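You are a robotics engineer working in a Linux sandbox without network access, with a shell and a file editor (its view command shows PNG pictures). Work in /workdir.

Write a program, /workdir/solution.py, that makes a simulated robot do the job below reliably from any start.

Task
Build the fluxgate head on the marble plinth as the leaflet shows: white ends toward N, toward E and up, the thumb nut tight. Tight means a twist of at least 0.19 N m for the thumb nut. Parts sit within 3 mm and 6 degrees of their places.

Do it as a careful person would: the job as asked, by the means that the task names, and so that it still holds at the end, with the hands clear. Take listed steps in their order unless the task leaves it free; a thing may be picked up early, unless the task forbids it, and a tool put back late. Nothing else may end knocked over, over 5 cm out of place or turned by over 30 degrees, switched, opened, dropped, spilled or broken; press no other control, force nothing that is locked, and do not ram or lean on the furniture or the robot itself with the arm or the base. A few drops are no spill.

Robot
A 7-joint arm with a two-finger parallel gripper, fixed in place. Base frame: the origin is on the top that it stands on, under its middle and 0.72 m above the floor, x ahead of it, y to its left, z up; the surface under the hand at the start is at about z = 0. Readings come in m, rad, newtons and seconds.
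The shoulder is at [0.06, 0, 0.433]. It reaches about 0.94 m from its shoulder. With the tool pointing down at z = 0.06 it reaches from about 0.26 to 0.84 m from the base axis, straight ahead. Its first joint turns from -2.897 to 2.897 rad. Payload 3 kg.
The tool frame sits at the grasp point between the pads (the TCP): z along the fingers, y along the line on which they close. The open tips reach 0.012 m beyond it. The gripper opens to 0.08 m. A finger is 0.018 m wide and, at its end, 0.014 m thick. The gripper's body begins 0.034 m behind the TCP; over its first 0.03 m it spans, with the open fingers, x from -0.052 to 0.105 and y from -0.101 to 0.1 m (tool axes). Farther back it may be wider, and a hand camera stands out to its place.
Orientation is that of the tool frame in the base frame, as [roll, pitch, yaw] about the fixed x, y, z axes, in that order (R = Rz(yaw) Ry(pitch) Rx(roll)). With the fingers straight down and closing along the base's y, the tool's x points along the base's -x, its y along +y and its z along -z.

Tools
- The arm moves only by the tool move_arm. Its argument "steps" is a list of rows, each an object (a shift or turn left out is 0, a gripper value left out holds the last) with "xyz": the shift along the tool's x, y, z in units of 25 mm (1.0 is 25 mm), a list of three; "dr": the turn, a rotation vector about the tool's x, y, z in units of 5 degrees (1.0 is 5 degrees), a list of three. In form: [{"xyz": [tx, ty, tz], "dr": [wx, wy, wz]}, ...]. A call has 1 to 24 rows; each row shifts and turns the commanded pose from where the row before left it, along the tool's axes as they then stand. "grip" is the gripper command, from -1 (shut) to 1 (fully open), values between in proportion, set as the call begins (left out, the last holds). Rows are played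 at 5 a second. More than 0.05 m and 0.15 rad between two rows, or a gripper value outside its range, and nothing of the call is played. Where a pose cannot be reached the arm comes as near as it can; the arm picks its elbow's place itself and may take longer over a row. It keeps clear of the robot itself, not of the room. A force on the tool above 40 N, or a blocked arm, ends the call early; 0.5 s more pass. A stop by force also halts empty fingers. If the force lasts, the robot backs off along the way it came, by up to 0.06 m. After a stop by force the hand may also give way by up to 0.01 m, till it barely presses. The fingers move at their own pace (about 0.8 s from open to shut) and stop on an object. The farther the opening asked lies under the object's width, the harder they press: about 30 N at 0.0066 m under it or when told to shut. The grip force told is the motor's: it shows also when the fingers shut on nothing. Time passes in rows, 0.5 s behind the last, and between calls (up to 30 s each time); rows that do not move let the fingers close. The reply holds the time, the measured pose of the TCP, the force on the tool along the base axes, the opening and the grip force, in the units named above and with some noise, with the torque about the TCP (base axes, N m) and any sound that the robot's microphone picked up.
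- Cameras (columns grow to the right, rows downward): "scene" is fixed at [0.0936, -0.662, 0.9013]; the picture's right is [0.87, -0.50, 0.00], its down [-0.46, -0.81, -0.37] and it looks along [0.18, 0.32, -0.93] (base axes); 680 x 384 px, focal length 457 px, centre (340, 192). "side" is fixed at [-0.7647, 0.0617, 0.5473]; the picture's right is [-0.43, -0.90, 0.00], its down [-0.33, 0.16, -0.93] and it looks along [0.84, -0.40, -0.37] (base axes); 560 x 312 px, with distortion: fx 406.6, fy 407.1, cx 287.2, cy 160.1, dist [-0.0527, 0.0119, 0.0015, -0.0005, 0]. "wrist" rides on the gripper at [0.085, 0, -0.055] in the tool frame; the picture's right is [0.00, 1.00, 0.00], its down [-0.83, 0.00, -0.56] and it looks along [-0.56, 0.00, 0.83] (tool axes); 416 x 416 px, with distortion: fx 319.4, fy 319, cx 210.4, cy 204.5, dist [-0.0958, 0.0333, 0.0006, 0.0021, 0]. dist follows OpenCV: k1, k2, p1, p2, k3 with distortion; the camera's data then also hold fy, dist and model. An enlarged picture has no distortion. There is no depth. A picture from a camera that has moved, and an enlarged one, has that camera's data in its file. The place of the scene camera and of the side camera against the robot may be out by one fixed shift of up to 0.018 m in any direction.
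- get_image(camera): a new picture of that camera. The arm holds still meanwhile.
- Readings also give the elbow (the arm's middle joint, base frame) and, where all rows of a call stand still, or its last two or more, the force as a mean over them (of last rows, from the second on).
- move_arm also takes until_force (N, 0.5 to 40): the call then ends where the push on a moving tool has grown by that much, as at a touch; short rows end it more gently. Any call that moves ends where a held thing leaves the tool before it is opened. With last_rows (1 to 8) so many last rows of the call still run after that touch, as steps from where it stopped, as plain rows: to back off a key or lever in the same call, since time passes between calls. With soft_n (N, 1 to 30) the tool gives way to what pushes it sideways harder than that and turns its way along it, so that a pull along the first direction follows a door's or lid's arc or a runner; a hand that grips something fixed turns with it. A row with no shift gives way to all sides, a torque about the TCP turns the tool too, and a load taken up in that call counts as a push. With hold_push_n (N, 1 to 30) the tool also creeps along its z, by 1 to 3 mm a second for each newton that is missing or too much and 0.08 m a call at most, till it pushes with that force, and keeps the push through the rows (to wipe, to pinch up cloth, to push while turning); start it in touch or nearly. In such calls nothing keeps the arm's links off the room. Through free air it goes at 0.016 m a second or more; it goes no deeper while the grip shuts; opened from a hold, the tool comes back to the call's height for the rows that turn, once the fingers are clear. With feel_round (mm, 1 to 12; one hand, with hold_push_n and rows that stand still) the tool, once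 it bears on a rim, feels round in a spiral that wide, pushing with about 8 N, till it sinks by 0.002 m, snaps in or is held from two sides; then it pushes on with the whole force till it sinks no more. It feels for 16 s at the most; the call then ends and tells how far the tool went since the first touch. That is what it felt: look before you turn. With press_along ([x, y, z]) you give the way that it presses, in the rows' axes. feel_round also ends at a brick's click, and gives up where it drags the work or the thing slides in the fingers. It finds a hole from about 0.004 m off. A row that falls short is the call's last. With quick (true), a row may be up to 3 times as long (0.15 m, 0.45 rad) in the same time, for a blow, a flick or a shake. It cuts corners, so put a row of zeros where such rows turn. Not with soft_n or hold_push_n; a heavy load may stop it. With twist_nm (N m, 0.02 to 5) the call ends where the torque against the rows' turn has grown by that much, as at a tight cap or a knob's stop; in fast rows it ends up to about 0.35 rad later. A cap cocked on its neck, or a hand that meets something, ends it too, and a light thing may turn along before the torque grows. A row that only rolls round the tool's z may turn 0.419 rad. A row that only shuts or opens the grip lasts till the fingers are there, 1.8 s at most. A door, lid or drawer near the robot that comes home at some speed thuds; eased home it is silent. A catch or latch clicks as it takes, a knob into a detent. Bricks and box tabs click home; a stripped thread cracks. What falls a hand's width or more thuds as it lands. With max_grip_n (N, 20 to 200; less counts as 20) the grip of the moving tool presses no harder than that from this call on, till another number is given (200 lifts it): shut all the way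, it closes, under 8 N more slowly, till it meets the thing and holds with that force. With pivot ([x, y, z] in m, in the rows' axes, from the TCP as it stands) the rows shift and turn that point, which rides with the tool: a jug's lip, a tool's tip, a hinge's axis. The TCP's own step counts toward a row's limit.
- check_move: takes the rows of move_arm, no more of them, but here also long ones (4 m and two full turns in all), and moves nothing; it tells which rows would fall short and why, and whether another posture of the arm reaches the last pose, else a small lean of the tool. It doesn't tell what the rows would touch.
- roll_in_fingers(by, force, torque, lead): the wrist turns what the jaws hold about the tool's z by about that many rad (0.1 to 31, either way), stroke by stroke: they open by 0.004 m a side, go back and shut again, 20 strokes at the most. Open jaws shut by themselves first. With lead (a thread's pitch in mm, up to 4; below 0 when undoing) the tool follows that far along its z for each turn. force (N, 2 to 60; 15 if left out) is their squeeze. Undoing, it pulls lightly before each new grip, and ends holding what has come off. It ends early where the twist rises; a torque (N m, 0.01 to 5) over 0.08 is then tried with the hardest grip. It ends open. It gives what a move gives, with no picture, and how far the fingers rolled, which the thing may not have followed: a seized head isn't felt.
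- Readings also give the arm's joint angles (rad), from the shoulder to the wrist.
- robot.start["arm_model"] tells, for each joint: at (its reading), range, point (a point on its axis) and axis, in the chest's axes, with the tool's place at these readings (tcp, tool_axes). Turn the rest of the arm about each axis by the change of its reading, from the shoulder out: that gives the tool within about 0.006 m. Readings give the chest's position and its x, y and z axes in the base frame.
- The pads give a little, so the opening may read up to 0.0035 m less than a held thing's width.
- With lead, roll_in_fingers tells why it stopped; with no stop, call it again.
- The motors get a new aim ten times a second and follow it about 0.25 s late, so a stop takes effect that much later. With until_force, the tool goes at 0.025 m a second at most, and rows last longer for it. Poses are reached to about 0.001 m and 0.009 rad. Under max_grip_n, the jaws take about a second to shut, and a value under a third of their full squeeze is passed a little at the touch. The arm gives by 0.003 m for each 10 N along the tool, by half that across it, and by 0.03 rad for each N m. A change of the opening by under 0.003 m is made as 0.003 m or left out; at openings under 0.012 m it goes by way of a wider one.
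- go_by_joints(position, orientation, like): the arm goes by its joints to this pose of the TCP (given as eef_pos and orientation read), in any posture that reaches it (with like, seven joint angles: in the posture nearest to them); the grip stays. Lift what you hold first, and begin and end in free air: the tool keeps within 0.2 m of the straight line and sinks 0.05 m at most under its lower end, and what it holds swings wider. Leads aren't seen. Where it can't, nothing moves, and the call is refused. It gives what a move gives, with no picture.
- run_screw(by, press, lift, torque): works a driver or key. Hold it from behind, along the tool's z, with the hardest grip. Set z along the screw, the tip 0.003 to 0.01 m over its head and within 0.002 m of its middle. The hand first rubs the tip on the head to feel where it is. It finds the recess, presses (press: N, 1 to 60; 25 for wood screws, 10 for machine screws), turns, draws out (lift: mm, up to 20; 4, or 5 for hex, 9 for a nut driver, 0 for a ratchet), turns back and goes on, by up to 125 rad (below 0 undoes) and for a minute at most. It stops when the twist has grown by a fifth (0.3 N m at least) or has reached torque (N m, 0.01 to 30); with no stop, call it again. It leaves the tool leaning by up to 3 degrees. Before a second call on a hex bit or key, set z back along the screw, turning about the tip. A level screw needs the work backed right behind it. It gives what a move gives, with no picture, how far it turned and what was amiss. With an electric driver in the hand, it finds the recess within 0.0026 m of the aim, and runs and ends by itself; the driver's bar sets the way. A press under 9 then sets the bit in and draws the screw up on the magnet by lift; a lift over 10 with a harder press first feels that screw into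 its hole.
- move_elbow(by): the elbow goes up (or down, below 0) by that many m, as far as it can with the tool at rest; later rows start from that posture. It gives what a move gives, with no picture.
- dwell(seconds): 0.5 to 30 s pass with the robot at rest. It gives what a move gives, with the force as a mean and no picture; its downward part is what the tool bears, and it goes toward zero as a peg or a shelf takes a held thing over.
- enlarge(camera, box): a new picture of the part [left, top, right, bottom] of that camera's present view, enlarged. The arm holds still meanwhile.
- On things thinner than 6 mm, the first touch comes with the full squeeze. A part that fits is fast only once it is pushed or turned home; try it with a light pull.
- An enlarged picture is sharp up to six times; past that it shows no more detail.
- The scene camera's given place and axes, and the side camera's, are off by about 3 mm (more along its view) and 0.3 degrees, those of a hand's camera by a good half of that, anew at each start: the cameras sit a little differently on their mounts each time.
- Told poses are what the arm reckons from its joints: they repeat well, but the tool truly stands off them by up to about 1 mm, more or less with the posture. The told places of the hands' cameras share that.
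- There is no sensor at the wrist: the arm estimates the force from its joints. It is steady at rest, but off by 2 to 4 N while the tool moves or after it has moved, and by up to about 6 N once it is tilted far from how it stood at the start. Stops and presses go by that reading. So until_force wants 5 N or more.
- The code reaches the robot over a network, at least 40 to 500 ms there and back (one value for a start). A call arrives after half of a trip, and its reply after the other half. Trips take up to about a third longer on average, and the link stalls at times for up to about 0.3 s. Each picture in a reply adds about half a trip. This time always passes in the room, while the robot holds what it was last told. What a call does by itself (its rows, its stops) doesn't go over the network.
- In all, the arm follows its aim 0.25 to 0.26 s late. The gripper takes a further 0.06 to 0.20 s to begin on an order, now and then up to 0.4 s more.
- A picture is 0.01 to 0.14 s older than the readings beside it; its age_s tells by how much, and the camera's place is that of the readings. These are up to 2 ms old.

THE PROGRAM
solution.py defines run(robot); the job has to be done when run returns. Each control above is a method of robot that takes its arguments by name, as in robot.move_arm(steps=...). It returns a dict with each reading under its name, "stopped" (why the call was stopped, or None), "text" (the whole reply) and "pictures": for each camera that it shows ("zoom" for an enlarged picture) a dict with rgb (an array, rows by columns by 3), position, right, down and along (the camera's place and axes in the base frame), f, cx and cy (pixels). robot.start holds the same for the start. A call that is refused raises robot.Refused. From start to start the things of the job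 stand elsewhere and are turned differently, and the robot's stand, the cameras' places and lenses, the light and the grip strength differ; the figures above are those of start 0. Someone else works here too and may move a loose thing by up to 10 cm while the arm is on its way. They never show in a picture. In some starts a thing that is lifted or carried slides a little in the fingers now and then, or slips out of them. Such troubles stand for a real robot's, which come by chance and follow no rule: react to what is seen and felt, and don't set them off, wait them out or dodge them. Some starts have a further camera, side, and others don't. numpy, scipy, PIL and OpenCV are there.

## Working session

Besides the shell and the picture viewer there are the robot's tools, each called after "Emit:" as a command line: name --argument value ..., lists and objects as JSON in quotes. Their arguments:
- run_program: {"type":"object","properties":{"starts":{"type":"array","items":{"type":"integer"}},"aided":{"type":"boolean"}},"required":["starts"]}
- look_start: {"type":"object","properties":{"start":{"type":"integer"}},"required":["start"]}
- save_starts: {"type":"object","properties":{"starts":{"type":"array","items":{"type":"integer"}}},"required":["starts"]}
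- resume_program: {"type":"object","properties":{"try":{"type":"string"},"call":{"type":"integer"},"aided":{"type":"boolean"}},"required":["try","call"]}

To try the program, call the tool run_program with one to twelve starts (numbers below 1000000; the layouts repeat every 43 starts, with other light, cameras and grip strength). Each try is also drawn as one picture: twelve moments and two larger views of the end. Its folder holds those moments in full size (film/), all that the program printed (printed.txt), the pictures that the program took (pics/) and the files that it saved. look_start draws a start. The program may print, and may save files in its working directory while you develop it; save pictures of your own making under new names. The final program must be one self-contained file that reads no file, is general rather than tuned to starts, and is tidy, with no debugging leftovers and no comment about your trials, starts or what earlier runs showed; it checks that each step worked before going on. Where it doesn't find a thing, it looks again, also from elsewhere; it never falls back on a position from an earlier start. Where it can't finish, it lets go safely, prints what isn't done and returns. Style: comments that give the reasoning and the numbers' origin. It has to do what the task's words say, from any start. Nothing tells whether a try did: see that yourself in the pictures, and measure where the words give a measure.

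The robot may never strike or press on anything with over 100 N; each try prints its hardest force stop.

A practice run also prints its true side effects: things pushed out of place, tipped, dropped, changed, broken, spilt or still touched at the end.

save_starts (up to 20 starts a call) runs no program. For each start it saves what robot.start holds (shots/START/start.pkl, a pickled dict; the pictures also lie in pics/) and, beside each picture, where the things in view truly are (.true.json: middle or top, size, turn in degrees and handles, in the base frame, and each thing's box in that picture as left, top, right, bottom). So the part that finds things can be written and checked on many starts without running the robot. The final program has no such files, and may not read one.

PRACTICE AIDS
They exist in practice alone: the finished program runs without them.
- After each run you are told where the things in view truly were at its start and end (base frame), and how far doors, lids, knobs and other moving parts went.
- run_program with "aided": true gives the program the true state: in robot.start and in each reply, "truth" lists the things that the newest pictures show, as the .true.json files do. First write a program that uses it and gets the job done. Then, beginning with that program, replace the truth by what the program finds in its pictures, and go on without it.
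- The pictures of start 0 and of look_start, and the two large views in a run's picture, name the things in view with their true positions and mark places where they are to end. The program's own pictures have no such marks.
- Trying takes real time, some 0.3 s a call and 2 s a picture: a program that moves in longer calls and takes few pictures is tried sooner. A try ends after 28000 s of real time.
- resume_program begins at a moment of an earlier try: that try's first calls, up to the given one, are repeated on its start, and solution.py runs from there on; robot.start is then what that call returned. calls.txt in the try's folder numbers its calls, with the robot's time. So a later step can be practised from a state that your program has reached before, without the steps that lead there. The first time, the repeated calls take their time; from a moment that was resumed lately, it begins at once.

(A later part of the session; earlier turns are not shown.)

```bash
cd /workdir; sed -n 1,300p src/e_job.py
```

```text
# ---------------------------------------------------------------- the job

# What to look for: a shape, its pose over the table and the part's pose on it. At first the
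# blue sensor stands in its block, and the strap lies on its rest.
SIGNS = {name: [(PARTS[name], lie, SAME) for lie in lies] for name, lies in LIES.items()}
SIGNS['blue sensor'].insert(0, (BLOCK, SAME, frame(0.005 * UP)))
SIGNS['clamp strap'].insert(0, (PARTS['clamp strap'], frame(0.014 * UP), SAME))
HOLDERS = {'blue sensor': 'block', 'clamp strap': 'rest'}

IN_HAND = (3 * MM, 0.4 * MM, 2 * MM, 0.015, 0.06, 0.015)    # the pads leave a part free only along their faces
LOOSE = (3 * MM,) * 3 + (0.06,) * 3
ANYHOW = (0.02,) * 3 + (0.3,) * 3
CLEAR, SURE = 0.6, 0.8      # of an outline's share that is in place: a wrong pose has under 0.6, most true ones over 0.8
TIGHT = 0.19        # N m, as the task asks
TWIST = 0.3         # N m: what the nut gets, for the wrist reads a twist only to about 0.05 N m


def holder(name, pose):
    """The place of the holder that a part's pose speaks for, if any."""
    if name == 'blue sensor' and pose[2, 2] > 0.98 and abs(pose[2, 3] - 0.005) < 0.0025:
        return {'block': flat(*pose[:2, 3], 0)}
    if name == 'clamp strap' and pose[2, 2] > 0.995 and abs(pose[2, 3] - 0.014) < 0.003:
        return {'rest': flat(*pose[:2, 3], yaw_of(pose)) @ frame((0.002, 0, 0))}
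    return {}


def tumbles(name):
    """How a part may lie after a fall: the turns that its marks can tell apart, and those that only its outline can."""
    def tilts(*degrees):
        return [frame(turn=(0, tilt * DEG, 0)) for tilt in degrees]

    if name == 'thumb nut':
        turns, variants = headings([0]), [*tilts(0, 180), *headings(all_round(6), *tilts(35, 90))]
    elif name == 'blue sensor':
        turns, variants = headings(all_round(48), *tilts(*range(0, 151, 10))), [SAME]
    else:
        turns = headings(all_round(48), *tilts(*range(-50, 51, 10)))
        variants = headings(all_round(2 if name == 'clamp strap' else 1),
                            *[frame(turn=(roll * DEG, 0, 0)) for roll in (0, 25, -25, 50, -50)])
    return turns, [frame(PARTS[name].middle) @ variant @ frame(-PARTS[name].middle) for variant in variants]


class Eye:
    """The hand's camera."""

    def __init__(self, arm):
        self.arm = arm
        self.wide = View(arm.robot.start['pictures']['wrist'])
        self.place = inv(arm.pose) @ self.wide.told
        self.mount = SAME

    def view(self, points=None, margin=0.01):
        """A picture without distortion: the whole view, or the part of it round some points."""
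        size = self.wide.size
        low, side = np.zeros(2), size
        if points is not None:
            camera = self.arm.pose @ self.place
            pixels = self.wide.project(points, camera)
            pad = margin * self.wide.f / norm(points.mean(0) - camera[:3, 3])
            side = np.clip(np.ptp(pixels, axis=0).max() + 2 * pad, size / 5, size)
            low = np.clip((pixels.min(0) + pixels.max(0) - side) / 2, 0, size - side)
        reply = self.arm.robot.enlarge(camera='wrist', box=[int(n) for n in (*low, *(low + side))])
        return View(reply['pictures']['zoom'], self.mount, [(hand_shape(self.arm.opening), self.arm.pose)])

    def facing(self, point, distance, yaw, pitch=0.0):
        """The tool's pose that has a point in the middle of the picture."""
        tool = pointing_down(yaw, pitch)
        return frame(point - apply(tool @ self.place, distance * UP)) @ tool


class Job:
    def __init__(self, robot):
        self.robot = robot
        self.arm = Arm(robot)
        self.eye = Eye(self.arm)
        self.places = {'table': SAME, 'stand': SAME}
        self.planner = Planner(self.arm, self.places)
        self.scene_mount = SAME
        self.load = None
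        self.seated = []        # the parts that are in their seats
        self.falls = {}         # where the hand was when it lost a part

    # ------------------------------------------------------------ getting about

    def travel(self, way, opening=None, name=None):
        """Takes the hand to the outer end of a way."""
        goal, opening = way[-1], opening or self.arm.opening
        if near(self.arm.pose, goal, 0.03, 0.2):
            return self.arm.move(goal)
        up, over, posture = self.planner.route(way, opening, name, self.load)
        if not near(self.arm.pose, up, 0.005):
            self.arm.move(up)
        if np.abs(over - posture).max() > 0.02:
            self.arm.swing(over)
        self.arm.swing(posture, goal)

    def look_at(self, point, distance, yaws, pitch=0.0):
        """Takes the hand's camera over a point, at the first of the tool's yaws that can be had. Tells if one could."""
        for yaw in yaws:
            try:
                self.travel([self.planner.aloft(self.eye.facing(point, distance, yaw, pitch), TRAVEL)])
            except Setback:
                continue
            self.arm.rest()
            return True
        return False

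    def circle(self, point):
        """Pictures of a point from three sides, as far as the arm gets there."""
        for turns in ((180, 160, 200), (80, 100, 60, 120), (280, 260, 240)):
            if self.look_at(point, 0.23, self.arm.chain.bearing(point) + np.array(turns) * DEG):
                yield self.eye.view()

    def overviews(self, scene=True):
        """Pictures of the whole work: the scene camera's, then the hand's from several sides."""
        def toward(turn):
            return flat(*self.arm.chain.shoulder[:2], max(bearing + turn * DEG, -150 * DEG))

        camera = View(self.robot.start['pictures']['scene']).pose
        bearing = self.arm.chain.bearing(self.places['plinth'][:3, 3] if 'plinth' in self.places
                                         else camera[:3, 3] - camera[:3, 2] * camera[2, 3] / camera[2, 2])
        if scene:
            # The arm steps aside to the right, over open floor; wall and leaflet are to the left.
            self.travel([toward(-80) @ frame((0.42, 0, 0.34)) @ pointing_down(np.pi)])
            yield View(self.robot.get_image(camera='scene')['pictures']['scene'], self.scene_mount)
        for turn, radius in itertools.product((0, -30, 25), (0.4, 0.65, 0.25)):
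            if self.look_at(apply(toward(turn), (radius, 0, 0)), 0.42,
                            [yaw_of(toward(turn)) + (np.pi if radius > 0.3 else np.pi / 2)], 15 * DEG):
                yield self.eye.view()

    # ------------------------------------------------------------ seeing

    def others(self, *but):
        """What may hide a thing or stand behind it."""
        things = self.planner.things('table', 'wall', *but)
        if self.load and self.load.name not in but:
            things.append((PARTS[self.load.name], self.arm.pose @ self.load.held))
        return things

    def survey(self):
        """Finds the plinth and the leaflet, calibrates the cameras, and notes where the parts seem to be."""
        self.spot_plinth(View(self.robot.start['pictures']['scene']))
        _, rough = self.overlook()
        for _ in range(4):
            views, before = self.calibrate(), rough
            plinth = self.places['plinth']
            scene, rough = self.overlook()
            if views and near(before, rough, 8 * MM):       # else someone has moved it meanwhile
                break
        else:
            raise Setback('the plinth could not be measured')
        # The scene camera is off by as much as the plinth is in its picture.
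        shift = frame((plinth[:3, 3] - rough[:3, 3]) * (1, 1, 0))
        scene.pose = shift @ scene.pose
        if not scene.hand:
            self.scene_mount = inv(scene.told) @ scene.pose
        self.places['plinth'] = plinth
        self.places['leaflet'] = self.places['wall'] = fit(
            [scene, *views], LEAFLET, shift @ self.places['leaflet'], self.others('leaflet'), reaches=(12, 8, 5))[0]
        for view in itertools.chain([scene], self.overviews(scene=False)):
            self.spot_parts(view)
            if all(name in self.places for name in PARTS):
                break

    def overlook(self):
        """A picture that shows the plinth and the leaflet, and the plinth's place in it."""
        for view in self.overviews():
            if self.spot_plinth(view) and (self.spot_leaflet(view) or 'leaflet' in self.places):
                return view, self.places['plinth']
        raise Setback('the plinth and the leaflet were not both found')

    def spot_plinth(self, view, known=False):
        """Seeks the plinth in a picture, and tells whether it is there.

        Once known it is sought only near its old heading, for half of it looks much the same after a quarter turn.
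        """
        marks, yaws, others = PLINTH.marks, all_round(72), self.others('plinth', *self.seated)
        if known:
            yaws = yaw_of(self.places['plinth']) + np.arange(-40, 41, 4) * DEG
        for name in self.seated[-1:]:       # the topmost part's marks, for those that the parts cover
            marks = [(look, apply(SEATS[name], points)) for look, points in PARTS[name].marks] + marks[-4:]
        for score, guess in search([view], marks, headings(yaws), self.arm.chain.shoulder, 0.8, others)[:2]:
            on_it = [(PARTS[name], guess @ SEATS[name]) for name in self.seated]
            pose, share, _ = fit([view], PLINTH, guess, others + on_it, reaches=(6, 4, 3, 2, 1.5))
            if share > CLEAR and (known or score > 0.55):
                self.put_plinth(pose)
                return True
        return False

    def spot_leaflet(self, view):
        plinth = self.places['plinth'][:3, 3]
        for score, pose in search([view], LEAFLET.marks, headings(all_round(120)), plinth, 0.55, [(STAND, SAME)], 0.008):
            if score > 0.7 and apply(inv(pose), plinth)[1] < -0.15:          # it faces the plinth
                self.places['leaflet'] = self.places['wall'] = pose
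                return True
        return False

    def spot_parts(self, view):
        """Notes the loose parts that an overview shows beyond doubt: they score 0.9 and more, other things 0.8 at most."""
        for name in PARTS:
            if name not in self.seated:
                for score, pose in self.candidates(name, view, self.places['plinth'][:3, 3], 0.5)[:1]:
                    if score > 0.85:
                        self.put(name, pose)

    def calibrate(self):
        """The plinth seen from three sides gives both its place and the camera's true mount. Gives the pictures."""
        views = list(self.circle(apply(self.places['plinth'], 0.05 * UP)))
        if len(views) < 2 or not self.spot_plinth(views[0], known=True):
            return []
        level = flat(*self.places['plinth'][:2, 3], yaw_of(self.places['plinth']))
        plinth, share, mount = fit(views, PLINTH, level, reaches=(5, 3, 2, 1.2, 0.8), mount=SAME)
        if share < CLEAR:
            return []
        self.places['plinth'], self.eye.mount = plinth, mount
        return views

    def sight_plinth(self, views):
        """Measures the plinth anew; if it is not where it was, finds it again."""
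        old = self.places['plinth']
        pose, share, _ = fit(views, PLINTH, flat(*old[:2, 3], yaw_of(old)), self.others('plinth'))
        if share < CLEAR:
            for view in itertools.chain(views[:1], self.overviews(scene=not self.load)):
                if self.spot_plinth(view, known=True):
                    break
            raise Setback('the plinth was not where it had been')
        self.put_plinth(pose)

    def put_plinth(self, pose):
        """Notes the plinth's place; what is already on it goes along."""
        self.places['plinth'] = pose
        self.places.update({name: pose @ SEATS[name] for name in self.seated})

    def put(self, name, pose):
        self.places.update({name: pose, **holder(name, pose)})

    def candidates(self, name, view, around, reach):
        """(likeness, pose) of what may be the part in a picture, the likeliest first."""
        others, found = self.others(name, HOLDERS.get(name)), []
        for rank, (shape, lie, offset) in enumerate(SIGNS[name]):
            yaws = all_round(1 if shape is BLOCK else 12 if upright(name, lie) else 72)
            found += [(score - 0.03 * rank, pose @ offset)
                      for score, pose in search([view], shape.marks, headings(yaws, lie), around, reach, others)[:2]]
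        return sorted(found, key=lambda candidate: -candidate[0])

    def match(self, name, views, guesses, play):
        """Notes the part at the guess whose outline fits best, and tells whether any does."""
        shape, best = PARTS[name], (CLEAR, None)
        for guess in guesses:
            under = holder(name, guess)
            others = self.others(name, *under) + [(SHAPES[key], pose) for key, pose in under.items()]
            pose, share, _ = fit(views, shape, guess, others, play)
            if share > best[0] and apply(pose, shape.corners)[:, 2].min() > -2 * MM:
                best = share, pose
            if best[0] > SURE and len(views) == 1:
                break
        self.places.pop(name, None)
        if best[1] is not None:
            self.put(name, best[1])
        return name in self.places

    def sight(self, name):
        """Measures a part that the hand is over. Tells whether it was there."""
        self.arm.rest()
        shape, old = PARTS[name], self.places[name]
        for reach in (0.025, 0.16):
            view = self.eye.view(apply(old, shape.corners) if reach < 0.1 else None, reach)
            found = self.candidates(name, view, apply(old, shape.middle), reach + shape.radius / 2)
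            if self.match(name, [view], [old] + [pose for score, pose in found[:3] if score > 0.7], ON_TABLE):
                return True
        return False

    def examine(self, name, point):
        """Seeks a part that may lie anyhow near a point, also on other things. Tells whether it is there."""
        self.places.pop(name, None)
        views = list(self.circle(point))
        if len(views) < 2:
            return False
        turns, variants = tumbles(name)
        found = search(views, PARTS[name].marks, turns, point, 0.12, self.others(name), 0.004, np.arange(0.008, 0.12, 0.004))
        plain = [pose for view in views for score, pose in self.candidates(name, view, point, 0.12)[:1] if score > 0.7]
        return self.match(name, views, plain + [pose @ variant for _, pose in found for variant in variants], ANYHOW)

    def find(self, name):
        """Looks over the whole work anew, and examines what may be the part, where it fell, and the plinth."""
        self.arm.open_to(0.08)      # out of the camera's way
        tried = []
        for view in self.overviews():
            self.spot_plinth(view, known=True)
            self.spot_parts(view)
            plinth = apply(self.places['plinth'], 0.04 * UP)
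            clues = [(score, apply(pose, PARTS[name].middle)) for score, pose in self.candidates(name, view, plinth, 0.55)[:2]]
            for score, point in sorted([*clues, (0.85, self.falls.get(name, plinth)), (0.7, plinth)], key=lambda clue: -clue[0]):
                if score > 0.6 and all(norm(point - old) > 0.06 for old in tried):
                    tried.append(point)
                    if self.examine(name, point):
                        return
        raise Setback(f'the {name} is nowhere to be seen')
```

```bash
cd /workdir; sed -n 300,570p src/e_job.py
```

```text
        raise Setback(f'the {name} is nowhere to be seen')

    def sight_load(self, views):
        """Measures how the part sits in the fingers, where it may have slid or swung."""
        name, tool = self.load.name, self.arm.pose
        shape = PARTS[name]
        pose, share, _ = fit(views, shape, tool @ self.load.held, self.others(name), IN_HAND, tool)
        if share < SURE:
            slides = np.array([tool @ frame((x * MM, 0, z * MM), (0, swing * DEG, 0)) @ self.load.held
                               for x, z, swing in box(range(-30, 31, 3), range(-6, 13, 3), range(-60, 61, 5))])
            slid, better, _ = fit(views, shape, slides[likeness(views[0], shape.marks, slides).argmax()],
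                                  self.others(name), IN_HAND, tool)
            if better > share + 0.08:
                pose, share = slid, better
        if share < CLEAR * 0.8:
            raise Misgrip(f'the {name} does not sit square in the fingers')
        self.load = self.load._replace(held=inv(tool) @ pose)

    def seems_home(self, name):
        """Whether a part lies in its seat. One camera tells a distance along its sight only half as well."""
        shape = PARTS[name]
        views = [self.eye.view(), self.eye.view(apply(self.places[name], shape.corners))]
        self.sight_plinth(views)
        seat = self.places[name]
        pose, share, _ = fit(views, shape, seat, self.others(name), LOOSE)
        self.places[name] = pose
        middle = apply(seat, shape.middle)
        off, sight = apply(pose, shape.middle) - middle, (middle - views[0].eye) / norm(middle - views[0].eye)
        axis = 2 if name in ROUND else 0
        return (share > CLEAR and norm(off - sight * (off @ sight) / 2) < 2.5 * MM
                and angle(pose[:3, axis], seat[:3, axis]) < 5 * DEG)

    def confirm(self, name):
        """Looks at a part that was put in, in doubt from other sides too. Tells whether it counts as seated."""
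        self.seated.append(name)
        self.put_plinth(self.places['plinth'])
        self.arm.rest()
        heading = yaw_of(self.arm.pose)
        for turn in (0, 90, -90):
            middle = apply(self.places['plinth'] @ SEATS[name], PARTS[name].middle)
            if turn == 0 or self.look_at(middle, 0.2, heading + (turn + np.array([0, 30, -30])) * DEG):
                with suppress(Setback):
                    if self.seems_home(name):
                        return True
        self.seated.remove(name)
        return False

    # ------------------------------------------------------------ handling

    def reach(self, name):
        """Takes the hand over a part and gives a grip on it, chosen by what the hand's camera sees there."""
        barred, seen = [], False
        for _ in range(10):
            grip = self.planner.choose(name, barred) if name in self.places else None
            if grip is None and not seen:
                self.find(name)
                seen = True
                continue
            if grip is None:
                break
            way = self.planner.approach(grip.tool)
            if not near(self.arm.pose, way[2], 0.03, 0.2) or not seen:
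                self.travel(way, grip.opening, name)
            if not seen:
                seen = self.sight(name)
            elif self.arm.can_follow(way[1], way[0], *self.planner.lift(grip.tool)[1:]):
                return grip
            else:
                barred.append(grip.tool)
        self.places.pop(name, None)
        raise Setback(f'the hand cannot get at the {name}')

    def close_in(self, name, grip):
        """Takes the open fingers down round a part. It is measured once more on the way, for it may have been moved."""
        before = self.places[name]
        self.arm.open_to(grip.opening)
        self.arm.creep(backed(grip.tool, POISE))
        if not self.sight(name) or not near(before, self.places[name], 5 * MM):
            raise Setback(f'the {name} has moved')
        tool = frame((self.places[name][:3, 3] - before[:3, 3]) * (1, 1, 0)) @ grip.tool
        self.arm.creep(backed(tool, POISE - 0.004))
        self.arm.play([backed(tool, POISE - 0.007), tool], 3 * MM, until_force=8.0)
        if not near(self.arm.pose, tool, 2.5 * MM):
            raise Setback(f'the fingers met something on the way to the {name}')
        return tool

    def pick(self, name):
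        grip = self.reach(name)
        try:
            tool = self.close_in(name, grip)
            self.arm.open_to(0)
            if not self.holds(grip.width):
                self.arm.open_to(grip.opening)
                raise Setback(f'the fingers did not close on the {name}')
        except Setback:
            self.places.pop(name, None)     # something is not as noted, so all is to be looked over again
            _, poise, hover = self.planner.approach(grip.tool)
            self.arm.move(*([poise, hover] if self.arm.pose[2, 3] < poise[2, 3] else [hover]))
            raise
        # The pads centre the part along y; along x and z it lies off by as much as the hand did.
        held = frame((inv(self.arm.pose) @ tool)[:3, 3] * (1, 0, 1)) @ grip.held
        if name in ROUND:       # its marks toward the camera
            held = held @ flat(0, 0, np.arctan2(*-apply(inv(held), self.eye.place[:3, 3])[1::-1]))
        self.load = Load(name, grip.width, held)
        del self.places[name]
        _, clear, hover = self.planner.lift(tool)
        self.arm.creep(clear)
        self.arm.move(hover, step=0.012)
        self.arm.rest()
        self.sight_load([self.eye.view(apply(self.arm.pose @ self.load.held, PARTS[name].corners), 0.02)])

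    def holds(self, width):
        return -4.5 * MM < self.arm.opening - width < 3 * MM        # the pads give by up to 3.5 mm

    def release(self):
        name, width, held = self.load
        self.places[name] = self.arm.pose @ held
        self.arm.open_to(width + 0.005)
        self.load = None
        self.arm.move(*self.planner.entrance(self.arm.pose, name)[1:], step=0.012)

    def set_aside(self):
        """Lays the load on the table, as a rule to take it again in a better grip."""
        tool, name = self.planner.layby(self.load), self.load.name
        self.travel(self.planner.entrance(tool, name), self.load.width, name)
        self.arm.feel(raised(tool, ENTRY[name]), raised(tool, -0.004), force=6.0)
        self.release()

    def aim(self, tool):
        """Measures the load and the plinth in the same pictures, and corrects the tool's berth by that."""
        name, _, held = self.load
        spot = inv(self.places['plinth']) @ tool @ held
        self.arm.rest()
        corners = np.vstack([apply(pose @ held, PARTS[name].corners) for pose in (self.arm.pose, tool)])
        views = [self.eye.view(), self.eye.view(corners)]
        self.sight_load(views)
        self.sight_plinth(views)
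        aimed = self.places['plinth'] @ spot @ inv(self.load.held)
        if not near(aimed, tool, 4 * MM, 4 * DEG):
            raise Setback(f'the {name} has slid in the fingers, or the plinth has shifted')
        return aimed

    def seat(self, tool):
        """Brings the load into its seat, with the tool in the given berth; the nut only onto its thread."""
        name = self.load.name
        self.travel(self.planner.entrance(tool, name), self.load.width, name)
        tool = self.aim(tool)
        self.arm.creep(raised(tool, ENTRY[name] + 0.03), raised(tool, ENTRY[name] + 0.004))
        tool = self.aim(tool)
        self.arm.creep(raised(tool, ENTRY[name]))
        if not (self.thread(tool) if name == 'thumb nut' else self.lower(tool)):
            self.arm.move(raised(tool, ENTRY[name]), step=0.005)
            raise Setback(f'the {name} did not go in')

    def lower(self, tool):
        """Lowers the load till it bears, and tells whether that is at the berth.

        A part that has missed its seat stays at least 4 mm higher. There the robot feels
        for the opening; the strap passes two in a row, the blue sensor and the stud.
        """
        def height():
            return self.arm.pose[2, 3] - tool[2, 3]

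        for _ in range(2):
            self.arm.feel(raised(tool, height() - 0.002), raised(tool, -0.004))
            rim = height()
            if rim < 2.5 * MM or not self.holds(self.load.width):
                break
            self.arm.feel_round()
            if height() > rim - 2 * MM:
                break
            tool = raised(self.arm.pose, -height())
        return height() < 2.5 * MM and self.holds(self.load.width)

    def thread(self, tool):
        """Slides the nut down to the thread and turns it on under a light push, till it stands a light pull."""
        if not self.lower(raised(tool, THREAD)):
            return False
        self.arm.play([self.arm.pose @ flat(0, 0, FIRST_TURN)], 0.025, hold_push_n=5)
        height = self.arm.pose[2, 3]
        self.arm.feel(raised(self.arm.pose, 0.005), force=5.0)
        return self.arm.pose[2, 3] - height < 3 * MM and self.holds(self.load.width)

    def tighten(self):
        """Runs the threaded nut down, and tells whether it stopped at full depth with the twist asked for."""
        self.load = None
        left = 2 * np.pi * THREAD / PITCH - FIRST_TURN
        for _ in range(12):
            # A call has time for 15 rad. The last has to begin well before the nut bears, to feel the twist rise.
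            stopped = self.arm.roll(min(left - 4, 12) if left > 6 else left + 6, torque=TWIST) or ''
            left -= abs(self.arm.reply['fingers rolled'])
            slipped = re.search(r'about ([\d.]+) N m', stopped)
            twist = TWIST if 'rose to the torque' in stopped else float(slipped[1]) if slipped else 0
            if twist > TIGHT + 0.03 and left < 2 * np.pi:
                return True
            if stopped or left < 0:         # it stuck too soon or the fingers slipped: back a little, and anew
                self.arm.roll(-1.5)
                left = max(left, 0) + 1.5
        return False

    # ------------------------------------------------------------ the steps

    def take_stock(self):
        """After a setback: notes whether the load is gone, and then takes the fingers up."""
        self.arm.rest()
        if self.load and not self.holds(self.load.width):
            self.falls[self.load.name] = self.arm.pose[:3, 3] * (1, 1, 0) + 0.03 * UP
            self.load = None
            self.arm.play([raised(self.arm.pose, 0.03)], 0.01)

    def install(self, name):
        """Puts a part in, going back a step for whatever does not work. The nut is only started on its thread."""
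        troubles = 0        # with the present grip
        for _ in range(12):
            try:
                if not self.load:
                    troubles = 0
                    self.pick(name)
                berths = self.planner.seatings(self.load) if troubles < 3 else []
                if not berths:
                    self.set_aside()
                    continue
                self.seat(berths[0][1])
                if name == 'thumb nut':
                    return
                self.release()
                if self.confirm(name):
                    return
                print(f'Once more: the {name} is not in its seat.')
            except Setback as setback:
                print(f'Once more: {setback}.')
                troubles += 3 if isinstance(setback, Misgrip) else 1
                self.take_stock()
        raise Setback(f'the {name} could not be put in')

    def build(self):
        self.survey()
        for name in PARTS:
            self.install(name)
        if not self.tighten():
            raise Setback('the thumb nut did not come tight')
        self.arm.move(*self.planner.entrance(self.arm.pose, 'thumb nut')[1:], step=0.012)
        if not self.confirm('thumb nut'):
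            raise Setback('the thumb nut is not seen at its place')

    def withdraw(self):
        """Lets go of what is still held, and takes the hand well clear."""
        self.take_stock()
        if self.load:
            try:
                self.set_aside()
            except Setback:
                self.arm.feel(raised(self.arm.pose, -self.arm.pose[2, 3]), force=6.0)
        if self.arm.reply['finger_force'] > 5:
            self.arm.open_to(self.arm.opening + 0.012)
        self.arm.play([raised(self.arm.pose, 0.03), self.planner.aloft(self.arm.pose, TRAVEL + 0.04)], 0.015)


def run(robot):
    job = Job(robot)
    try:
        job.build()
    except (Setback, robot.Refused) as setback:
        print(f'Stopped: {setback}.')
    job.withdraw()
    missing = [name for name in PARTS if name not in job.seated]
    print(f'Not done: {", ".join(missing)}.' if missing else 'The head is built and the thumb nut is tight.')
```

```bash
cd /workdir; cat src/c_arm.py; cat dev/hooks.py dev/drops.py dev/ed.py
```

```text
# ---------------------------------------------------------------- the arm

def pose_of(reply):
    return frame(reply['eef_pos'], Rotation.from_euler('xyz', reply['orientation']).as_rotvec())


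class Chain:
    """The arm's joints, as the robot's own model tells them."""

    def __init__(self, start):
        model = start['arm_model']
        chest = frame(start['chest position'])
        chest[:3, :3] = np.transpose(start['chest axes'])
        self.at, self.limits = np.array(model['at']), np.array(model['range'])
        self.points = apply(chest, model['point'])
        self.axes = model['axis'] @ chest[:3, :3].T / norm(model['axis'], axis=1, keepdims=True)
        self.tool = pose_of(start)
        self.shoulder = self.points[0]

    def place(self, joints):
        """The tool's pose, and each joint's point and axis."""
        pose, points, axes = np.eye(4), [], []
        for point, axis, turn in zip(self.points, self.axes, joints - self.at):
            points.append(apply(pose, point))
            axes.append(pose[:3, :3] @ axis)
            about = frame(turn=axis * turn)
            about[:3, 3] = point - about[:3, :3] @ point
            pose = pose @ about
        return pose @ self.tool, np.array(points), np.array(axes)

    def bearing(self, point):
        return np.arctan2(*(point - self.shoulder)[1::-1])

    def guess(self, pose, swivel=0.0):
        """A posture to solve from, with the elbow straight up or swung aside."""
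        bearing, middle = self.bearing(pose[:3, 3]), self.limits[6].mean()
        wrist = middle + (bearing - yaw_of(pose) - middle) % (2 * np.pi) - np.pi
        return np.array([bearing - 0.7 * swivel, 0.4, swivel, 2.0, 0, np.pi - 2.4, wrist])

    def spans(self, pose):
        """Whether the arm is long enough: 0.72 m to the wrist, which is 0.21 m behind the TCP and 0.088 m aside."""
        *across, along = apply(inv(pose), self.shoulder) + 0.21 * UP
        return np.hypot(norm(across) - 0.088, along) < 0.72

    def solve(self, pose, joints, slack=0.03):
        """Joint angles for a pose near the given ones, the third joint kept; None if out of reach."""
        if not self.spans(pose):
            return None
        joints, free = np.array(joints, float), [0, 1, 3, 4, 5, 6]
        for _ in range(25):
            tool, points, axes = self.place(joints)
            miss = np.r_[pose[:3, 3] - tool[:3, 3], 0.3 * turn_of(pose @ inv(tool))]    # 1 rad as 0.3 m
            if norm(miss) < 0.3 * MM:
                return joints if self.slack(joints) > slack else None
            jacobian = np.c_[np.cross(axes, tool[:3, 3] - points), 0.3 * axes][free]
            step = np.linalg.solve(jacobian @ jacobian.T + 1e-5 * np.eye(6), jacobian @ miss)
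            joints[free] += step / max(1, np.abs(step).max() / 0.4)
        return None

    def slack(self, joints):
        """How far (rad) the joints are from their limits, and the elbow from straight (0.47 rad)."""
        return min((joints - self.limits[:, 0]).min(), (self.limits[:, 1] - joints).min(), joints[3] - 0.55)

    def balls(self, joints):
        """Balls that hold the upper arm, the forearm and the wrist."""
        tool, points, _ = self.place(joints)
        spine = np.array([*points[[1, 2, 3, 4]], apply(tool, (0, 0, -0.22)), apply(tool, (0, 0, -0.13))])
        radii = np.array([0.08, 0.08, 0.1, 0.1, 0.055, 0.05])
        return (np.linspace(spine[:-1], spine[1:], 6).reshape(-1, 3), np.linspace(radii[:-1], radii[1:], 6).ravel())


class Arm:
    """Moves the tool to poses, and keeps the newest readings."""

    def __init__(self, robot):
        self.robot = robot
        self.chain = Chain(robot.start)
        self.note(robot.start)

    def note(self, reply):
        self.reply, self.pose = reply, pose_of(reply)
        self.joints, self.opening = np.array(reply['joint angles']), reply['grip_width']
        return reply['stopped']

    def rows(self, path, step):
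        """From the measured pose, so that each move makes up for what friction left over from the last."""
        poses = [self.pose] + stations([self.pose, *path], step)
        changes = [inv(a) @ b for a, b in zip(poses, poses[1:])]
        return [{'xyz': (c[:3, 3] / 0.025).tolist(), 'dr': (turn_of(c) / (5 * DEG)).tolist()} for c in changes]

    def can_follow(self, *path):
        return not self.robot.check_move(steps=self.rows(path, 0.03)[:24]).get('would fall short')

    def play(self, path, step, **options):
        """Gives the reason if the move was stopped."""
        rows = self.rows(path, step)
        for first in range(0, len(rows), 24):
            if self.note(self.robot.move_arm(steps=rows[first:first + 24], **options)):
                break
        return self.reply['stopped']

    def move(self, *path, step=0.025, **options):
        """Straight legs through free air."""
        stopped = self.play(path, step, **options)
        if stopped or not near(self.pose, path[-1], 0.005):
            raise Setback(f'the hand did not get through: {stopped or "it fell short"}')

    def creep(self, *path):
        """Close to other things: at 25 mm/s, and ready to stop at a touch. The force reads up to 6 N off."""
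        self.move(*path, until_force=10.0)

    def feel(self, *path, force=7.0):
        """Along a path until something resists. A stop comes 0.25 s late: at 7 mm/s that adds some 5 N."""
        return self.play(path, 1.4 * MM, until_force=force)

    def feel_round(self):
        """Presses down lightly and lets the robot seek the opening in a spiral."""
        self.note(self.robot.move_arm(steps=[{}] * 5, hold_push_n=8, feel_round=4,
                                      press_along=(-self.pose[2, :3]).tolist()))

    def roll(self, by, **options):
        """Turns the thumb nut stroke by stroke, with all the squeeze that the fingers have."""
        return self.note(self.robot.roll_in_fingers(by=by, force=60, lead=np.sign(by) * PITCH / MM, **options))

    def swing(self, joints, pose=None):
        """By the joints, in legs short enough for the robot to take the way that was checked."""
        legs = np.linspace(self.joints, joints, int(np.abs(joints - self.joints)[:6].max()) + 2)[1:]
        for leg in legs:
            end = pose if pose is not None and np.allclose(leg, joints) else self.chain.place(leg)[0]
            try:
                stopped = self.note(self.robot.go_by_joints(
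                    position=end[:3, 3].tolist(), like=leg.tolist(),
                    orientation=Rotation.from_matrix(end[:3, :3]).as_euler('xyz').tolist()))
            except self.robot.Refused as refusal:
                stopped = refusal
            if stopped:
                raise Setback(f'the arm did not get there: {stopped}')

    def open_to(self, opening):
        """0 shuts. The rows give the fingers the 1.2 s that they may take."""
        self.note(self.robot.move_arm(steps=[{}] * 4, grip=min(opening / 0.04 - 1, 1.0)))

    def rest(self):
        self.note(self.robot.dwell(seconds=0.5))


# ================================================================ development hooks
import pickle as _pickle, time as _time, traceback as _tb
from PIL import Image as _Image
_n = [0]; _T0 = _time.time(); _fits = []; _job = [None]
_names = {id(v): k for k, v in SHAPES.items()}
def _p(T): return f'{(T[:3,3]*1e3).round(1).tolist()} yaw {yaw_of(T)/DEG:.1f} tilt {np.degrees(np.arccos(min(1,abs(T[2,2])))):.1f}'
_View_init = View.__init__
def _vi(self, picture, *a, **k):
    _View_init(self, picture, *a, **k); self.picture = picture
View.__init__ = _vi
_fit = fit
def fit(views, shape, pose, others=(), *a, **k):
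    r = _fit(views, shape, pose, others, *a, **k); _n[0] += 1
    nm = _names.get(id(shape))
    print(f'   fit#{_n[0]} {nm} share {r[1]:.2f} {_p(r[0])} d {((r[0]-pose)[:3,3]*1e3).round(1).tolist()}'
          + (f' mount {(r[2][:3,3]*1e3).round(2)} {(turn_of(r[2])/DEG).round(2)}' if r[2] is not None else ''))
    _fits.append(dict(n=_n[0], views=[(v.picture, v.pose, [(h[1], _job[0].arm.opening) for h in v.hand]) for v in views], name=nm, pose=pose,
                      others=[(_names.get(id(s)), p) for s, p in others], a=a, k=k, result=r))
    return r
def _trace(cls, name, show=lambda s, a, r: ''):
    f = getattr(cls, name)
    def g(self, *a, **k):
        try: r = f(self, *a, **k)
        except Setback as e:
            if not getattr(e, 'told', 0): print(f'!! {name}: {e}'); e.told = 1
            raise
        print(f'{name} {show(self, a, r)}'); return r
    setattr(cls, name, g)
_st = lambda s: f"t={s.reply['t']} {_p(s.pose)} F={s.reply['contact_force']} w={s.opening} {(s.reply['stopped'] or '')[:110]}{' HEARD ' + str(s.reply['heard']) if s.reply.get('heard') else ''}"
_trace(Arm, 'play', lambda s, a, r: f"err {((s.pose-a[0][-1])[:3,3]*1e3).round(1).tolist()} " + _st(s) + (' SOUND ' + str(s.reply.get('sound')) if s.reply.get('sound') else ''))
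_trace(Arm, 'swing', lambda s, a, r: f"dq {np.abs(s.joints-a[0]).max():.2f} q {s.joints.round(1).tolist()} " + _st(s))
_trace(Arm, 'open_to', lambda s, a, r: f"{a[0]:.3f} f={s.reply['finger_force']} " + _st(s))
_trace(Arm, 'feel_round', lambda s, a, r: _st(s))
_trace(Arm, 'roll', lambda s, a, r: f"by {a[0]:.1f} rolled {s.reply.get('fingers rolled')} strokes {s.reply.get('strokes')} " + _st(s))
_trace(Job, 'lower', lambda s, a, r: f'=== {r} h {(s.arm.pose[2,3]-a[0][2,3])*1e3:.1f}')
_trace(Job, 'thread', lambda s, a, r: f'=== {r}')
_trace(Arm, 'can_follow', lambda s, a, r: str(r))
_trace(Planner, 'choose', lambda s, a, r: a[0] + (f' cost {r.cost:.1f} {_p(r.tool)} x {inv(r.held)[0,3]*1e3:.0f} o {r.opening}' if r else ' NONE'))
_trace(Job, 'sight_load', lambda s, a, r: f"held {(s.load.held[:3,3]*1e3).round(2).tolist()} x {s.load.held[:3,0].round(3).tolist()} z {s.load.held[:3,2].round(3).tolist()}")
_trace(Job, 'match', lambda s, a, r: f"{a[0]} {_p(s.places[a[0]]) if r else None}")
_trace(Job, 'candidates', lambda s, a, r: a[0] + ' ' + ' '.join(f'{c[0]:.2f}@{(c[1][:3,3]*1e3).round().astype(int).tolist()}' for c in r[:3]))
for _m in ('survey', 'examine', 'seems_home', 'spot_plinth', 'pick', 'seat', 'tighten', 'set_aside', 'find', 'install'):
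    _trace(Job, _m, lambda s, a, r: f"=== {a[0] if a and isinstance(a[0], str) else ''} {r if r is not None else ''} real {_time.time()-_T0:.0f}s")
_Job_init = Job.__init__
def _ji(self, robot): _Job_init(self, robot); _job[0] = self
Job.__init__ = _ji
_run = run
def run(robot):
    import sys as _sys, io as _io
    _out = _sys.stdout; _log = open('trace.txt', 'w')
    class _Tee:
        buf = ''
        def write(self, t):
            _log.write(t); self.buf += t
            while '\n' in self.buf:
                l, self.buf = self.buf.split('\n', 1)
                if l.startswith(('Once', 'Stopped', 'Not done', 'The head', 'Traceback', '  File', 'DROP', 'set_aside', 'examine')) or 'Error' in l: _out.write(l[:120] + '\n')
        def flush(self): _log.flush()
    _sys.stdout = _Tee()
    try: _run(robot)
    except Exception: print(_tb.format_exc())
    finally: _pickle.dump(_fits, open('fits.pkl', 'wb')); _log.close(); _sys.stdout = _out; print(f'real {_time.time()-_T0:.0f}s')


# ---------------------------------------------------------------- development: deliberate drops
_seat = Job.seat; _dropped = {}
def _drop_seat(self, tool):
    name = self.load.name
    rng = np.random.default_rng(int(abs(self.robot.start['pictures']['scene']['position'][0]) * 1e6) + len(name) * 7 + ord(name[0]))
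    if name in _dropped or name not in DROP_PARTS: return _seat(self, tool)
    _dropped[name] = 1
    mode = rng.choice(DROP_MODES); way = self.planner.entrance(tool, name); shift = np.zeros(3)
    if mode == 'way':
        self.arm.move(self.planner.aloft(self.arm.pose, TRAVEL)); shift = (tool[:3, 3] - self.arm.pose[:3, 3]) * (1, 1, 0); shift *= .03 / norm(shift)
    elif mode == 'over':
        back = (self.arm.pose[:3, 3] - tool[:3, 3]) * (1, 1, 0); back /= norm(back)
        self.travel([self.planner.aloft(frame(back * rng.uniform(.03, .1)) @ tool, TRAVEL + .03)], self.load.width, name); shift = -back * .03
    elif mode == 'look':
        self.travel(way, self.load.width, name)
    self.arm.play([frame(shift) @ self.arm.pose], 0.01, grip=(self.load.width + .008) / .04 - 1)
    self.arm.open_to(0)
    print(f'DROP {name} {mode} at {(self.arm.pose[:3,3]*1e3).round()}')
    raise Setback('dropped')
Job.seat = _drop_seat
DROP_PARTS = list(PARTS); DROP_MODES = ['lift', 'way', 'over', 'over', 'look']
class Ed:
    def __init__(s,p): s.p=p; s.s=open(p).read()
    def sub(s,a,b):
        assert s.s.count(a)>=1,a
        s.s=s.s.replace(a,b); return s
    def between(s,a,b,new):
        i=s.s.index(a); j=s.s.index(b,i) if b else len(s.s); s.s=s.s[:i]+new+s.s[j:]; return s
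    def save(s): open(s.p,'w').write(s.s)
```

```bash
cd /workdir; cat src/b_vision.py
```

```text
# ---------------------------------------------------------------- pictures

class View:
    """A picture without distortion, and its camera.

    The mount corrects the camera's told place. The hand is what the picture shows of it, as a list of things.
    """

    def __init__(self, picture, mount=SAME, hand=()):
        self.hand = hand
        axes = np.c_[picture['right'], picture['down'], picture['along']]
        self.told = frame(picture['position'], Rotation.from_matrix(axes).as_rotvec())
        self.pose = self.told @ mount
        self.f = picture['f']
        self.centre = np.array([picture['cx'], picture['cy']]) - 0.5     # pixels counted at their middles
        self.image = cv2.GaussianBlur(picture['rgb'].astype(np.float32), (0, 0), 0.8)
        self.size = np.array(self.image.shape[1::-1])
        self.looks = {}

    @property
    def eye(self):
        return self.pose[:3, 3]

    def project(self, points, pose=None):
        local = apply(inv(self.pose if pose is None else pose), points)
        return local[..., :2] / np.maximum(local[..., 2:], 1e-3) * self.f + self.centre

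    def rays(self, pixels):
        rays = np.c_[(pixels - self.centre) / self.f, np.ones(len(pixels))] @ self.pose[:3, :3].T
        return rays / norm(rays, axis=1, keepdims=True)

    def shows(self, pixels, border=0):
        return ((pixels >= border) & (pixels <= self.size - 1 - border)).all(-1)

    def read(self, image, pixels):
        """An image's values at an (n, m, 2) array of pixels."""
        pixels = pixels.astype(np.float32)
        return np.concatenate([cv2.remap(image, pixels[i:i + 30000], None, cv2.INTER_LINEAR,
                                         borderMode=cv2.BORDER_REPLICATE)
                               for i in range(0, len(pixels), 30000)])

    def look(self, name):
        """How much each pixel looks like a paint or a kind of paint, from 0 to 1."""
        if not self.looks:
            self.looks = self._sort_pixels()
        if name.startswith('not '):
            return 1 - self.looks[name[4:]]
        if name.startswith('label '):       # half of a label is its white letter, and a cradle may hide it
            return 0.3 + 0.7 * self.looks[name[6:]]
        return self.looks[name]

    def _sort_pixels(self):
        # Logarithms turn exposure and colour cast into offsets. The cast is taken
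        # from the greyish pixels, the light from each pixel's wide neighbourhood.
        logs = np.log(self.image + 6)
        light = logs.mean(2)
        tint = (logs[..., 0] - logs[..., 1] / 2 - logs[..., 2] / 2) + 0.866j * (logs[..., 1] - logs[..., 2])
        grey = tint[(np.abs(tint) < 0.3) & (light >= np.median(light))]
        if len(grey):
            tint = tint - np.median(grey.real) - 1j * np.median(grey.imag)
        window = min(0.13 * self.f / max(self.eye[2], 0.05), self.size.min() * 0.8)
        small = cv2.resize((light * 40).astype(np.uint8), None, fx=0.25, fy=0.25, interpolation=cv2.INTER_AREA)
        light = light - cv2.resize(cv2.medianBlur(small, int(window / 8) * 2 + 1), tuple(self.size)) / 40

        def ramp(values, low, high):
            return np.clip((values - low) / (high - low), 0, 1)

        def hue(degrees, spread, strong):
            off = np.angle(tint * np.exp(-1j * degrees * DEG)) / DEG
            return ramp(np.abs(off), 2 * spread, spread) * ramp(np.abs(tint), strong * 0.4, strong)

        grey = ramp(np.abs(tint), 0.4, 0.2)
        looks = {'red': hue(0, 9, 0.6), 'green': hue(140, 25, 0.35), 'blue': hue(218, 25, 0.4),
                 'brass': hue(44, 9, 0.55), 'wood': hue(33, 10, 0.45), 'warm': hue(30, 22, 0.45),
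                 'brown': hue(16, 14, 0.35) * ramp(light, -0.1, -0.45), 'grey': grey * ramp(light, -0.6, -0.3),
                 'white': grey * ramp(light, -0.1, 0.25), 'black': grey * ramp(light, -0.25, -0.6),
                 'pale': grey * ramp(light, 0, 0.1), 'dim': ramp(light, 0, -0.12)}
        return {name: image.astype(np.float32) for name, image in looks.items()}


FAINT = 0.45     # a likeness under this is no sighting


def likeness(view, marks, poses):
    """How well the marks match at each pose: the geometric mean over their groups."""
    total, alive = np.zeros(len(poses)), np.arange(len(poses))
    for look, points in marks:
        pixels = view.project(points @ poses[alive, :3, :3].swapaxes(1, 2) + poses[alive, None, :3, 3])
        values = np.where(view.shows(pixels), view.read(view.look(look), pixels), 0.3)
        total[alive] += np.log(0.05 + 0.95 * values.mean(1)) / len(marks)
        alive = alive[total[alive] > np.log(FAINT)]
        if not len(alive):
            break
    return np.exp(total)


def all_round(count):
    return np.arange(count) * 2 * np.pi / count


def headings(yaws, *lies):
    return np.array([flat(0, 0, yaw) @ lie for lie in lies or [SAME] for yaw in yaws])


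def search(views, marks, turns, around, reach, others, step=0.003, heights=None):
    """The likeliest poses of a thing within reach of a point, as (likeness, pose) pairs, the best first.

    Its first mark is put on every spot of that look which the others neither hide nor take
    up, and the thing is tried there in each of the turns. The spots are as high as the turns
    have that mark, or at the given heights; to tell those apart, two views have to agree.
    """
    look, points = marks[0]
    anchors = turns[:, :3, :3] @ points[0] + turns[:, :3, 3]
    steps = np.arange(-reach, reach, step)
    spots = box(around[0] + steps, around[1] + steps, anchors[:1, 2] if heights is None else heights)
    values = np.zeros((len(views), len(spots)))
    for row, view in zip(values, views):
        pixels = view.project(spots)
        row[:] = view.read(view.look(look), pixels[:, None])[:, 0] * view.shows(pixels)
        lit = row > 0.3
        row[lit] *= (cast([*others, *view.hand], view.eye, view.rays(pixels[lit]))[0]
                     > norm(spots[lit] - view.eye, axis=1) - 0.004)
    values = np.sort(values, axis=0)[-2:].min(0)
    spots = spots[np.argsort(-values)[:min(np.sum(values > 0.3), 20000)]]
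    if not len(spots):
        return []
    scores = np.zeros((len(turns), len(spots)))
    for row, turn, anchor in zip(scores, turns, anchors):
        poses = np.tile(turn, (len(spots), 1, 1))
        poses[:, :3, 3] += spots - anchor
        row[:] = np.sort([likeness(view, marks, poses) for view in views], axis=0)[-2:].mean(0)
    found, turns = [], Rotation.from_matrix(turns[:, :3, :3])
    while len(found) < 3 and scores.max() > FAINT:
        row, column = np.unravel_index(scores.argmax(), scores.shape)
        close = norm(spots - spots[column], axis=1) < 0.03
        alike = (turns * turns[row].inv()).magnitude() < 0.4
        # The marks leave some play, so take the middle of the poses that do as well as the best.
        rows, columns = np.nonzero((scores > scores.max() - 0.015) & close & alike[:, None])
        turn = turns[rows].mean()
        found.append((scores.max(), frame(spots[columns].mean(0) - turn.apply(points[0]), turn.as_rotvec())))
        scores[:, close] = 0
    return found


def outline(view, shape, pose, others):
    """Points of the shape where the picture should show one paint against another.

    Gives them in the shape's frame, with their pixels, the edges' normals there
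    and the step in colour along these normals.
    """
    eye = apply(inv(pose), view.eye)
    edges = np.vstack([s.edges for s in shape.solids + shape.holes])
    normals = np.vstack([s.edge_normals for s in shape.solids + shape.holes])
    facing = np.einsum('nj,nkj->nk', eye - edges[:, 0], normals) > 0
    sharp = (normals[:, 0] * normals[:, 1]).sum(1) < 0.9
    edges = edges[(facing[:, 0] != facing[:, 1]) | sharp]
    ends = view.project(apply(pose, edges))
    along = ends[:, 1] - ends[:, 0]
    run = np.r_[0, np.cumsum(np.clip(norm(along, axis=1), 1e-6, 1500))]
    stops = np.arange(2, run[-1], 4.0)                  # a point every 4 pixels
    edge = np.searchsorted(run, stops) - 1
    share = ((stops - run[edge]) / np.diff(run)[edge])[:, None]
    points = edges[edge, 0] * (1 - share) + edges[edge, 1] * share
    pixels = view.project(apply(pose, points))
    inside = view.shows(pixels, 4)
    points, pixels, along = points[inside], pixels[inside], along[edge][inside]
    across = along[:, ::-1] * (-1, 1) / np.maximum(norm(along, axis=1, keepdims=True), 1e-9)
    probes = np.vstack([pixels + across * d for d in (-0.1, 0.1, -2, 2)])
    depth, paint = (a.reshape(4, -1) for a in cast([(shape, pose), *others, *view.hand], view.eye, view.rays(probes)))
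    keep = ((np.abs(depth[:2].min(0) - norm(points - eye, axis=1)) < 2.5 * MM) & (paint[0] != paint[1])
            & (paint[:2] == paint[2:]).all(0) & (paint != PAINT['robot']).all(0))
    return points[keep], pixels[keep], across[keep], (COLOURS[paint[1]] - COLOURS[paint[0]])[keep]


def find_edges(view, pixels, across, step, reach):
    """How far along its normal each edge truly lies (pixels), and how clear it is (0 to 1)."""
    offsets = np.arange(-reach - 1.0, reach + 2)
    line = pixels[:, None] + offsets[None, :, None] * across[:, None]
    sideways = (across[:, ::-1] * (1, -1))[:, None]
    colours = sum(view.read(view.image, line + d * sideways) for d in (-1.5, 0, 1.5)) / 3
    either = (np.ptp(step, axis=1) < 0.15) & (np.abs(step.mean(1)) < 0.6)       # shaded white is darker than marble
    step = step - 0.7 * step.mean(1, keepdims=True)     # shadows change the light, not the tint
    step /= norm(step, axis=1, keepdims=True)
    slope = np.einsum('nmc,nc->nm', colours[:, 2:] - colours[:, :-2], step) / 2
    slope[either] = np.maximum(slope[either], -0.7 * slope[either])
    offsets = offsets[1:-1]
    peak = np.clip((slope * (1 - 0.3 * (offsets / reach) ** 2)).argmax(1), 1, len(offsets) - 2)
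    before, at, after = (slope[np.arange(len(peak)), peak + d] for d in (-1, 0, 1))
    good = (at >= before) & (at >= after) & (at > 0.8)
    offset = offsets[peak] + 0.5 * (before - after) / np.minimum(before - 2 * at + after, -1e-6)
    return np.where(good, offset, 0), np.where(good, np.minimum(at / 4, 1), 0)


ON_TABLE = (0.02, 0.02, 0.5 * MM, 1e-4, 1e-4, 0.3)      # how freely a fit may shift (m) and turn (rad)
MOUNT_PLAY = (2 * MM,) * 3 + (0.2 * DEG,) * 3           # the hand camera's, as the robot's data give it
MODEL_PLAY = 0.2 * MM       # a model may be this much too full or too lean, which must not pass for distance


def fit(views, shape, pose, others=(), play=ON_TABLE, axes=None, reaches=(5, 3, 1.5, 0.8), mount=None):
    """Moves a pose until the shape's outline lies on the pictures' edges.

    Edges are sought within each reach (mm) in turn. The play counts in the frame
    'axes' (upright at the shape's middle if left out). With a mount, the camera's
    mount is fitted too. Gives the pose, the share of the outline that was found
    in place, and the mount.
    """
    axes = frame(apply(pose, shape.middle)) if axes is None else axes
    offset = inv(axes) @ pose
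    scale = np.r_[play, MODEL_PLAY / shape.radius, MOUNT_PLAY if mount is not None else ()]

    def state(x):
        x = x * scale
        return axes @ frame(x[:3], x[3:6]) @ offset, None if mount is None else mount @ frame(x[7:10], x[10:])

    def misses(x):
        """Each point's distance from its edge, in mm at the thing."""
        moved, camera = state(x)
        return np.concatenate([
            ((view.project(apply(moved, points + (points - shape.middle) * x[6] * scale[6]),
                           None if camera is None else view.told @ camera) - edge) * across).sum(1) * grain
            for view, points, edge, across, grain in found])

    def cost(x):
        # Cauchy's loss: a wrong edge pulls little. Neighbouring points err together, hence the 0.5.
        miss = misses(x)
        return np.r_[np.sign(miss) * np.sqrt(np.log1p((miss / soft) ** 2)) * weights * 0.5, x]

    x = np.zeros(len(scale))
    for reach in reaches:
        moved, camera = state(x)
        found, weights = [], []
        for view in views:
            if camera is not None:
                view.pose = view.told @ camera
            points, pixels, across, step = outline(view, shape, moved, others)
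            if len(points):
                grain = norm(apply(moved, shape.middle) - view.eye) / view.f / MM
                off, clear = find_edges(view, pixels, across, step, max(3, round(reach / grain)))
                found.append((view, points, pixels + off[:, None] * across, across, grain))
                weights.append(clear)
        if sum(map(len, weights)) < 15:
            return pose, 0.0, mount
        weights, soft = np.concatenate(weights), max(reach / 3.5, 0.5 * found[0][4])
        x = least_squares(cost, x, max_nfev=15).x
    moved, camera = state(x)
    return moved, np.mean((np.abs(misses(x)) < 2 * soft) & (weights > 0)), camera
```

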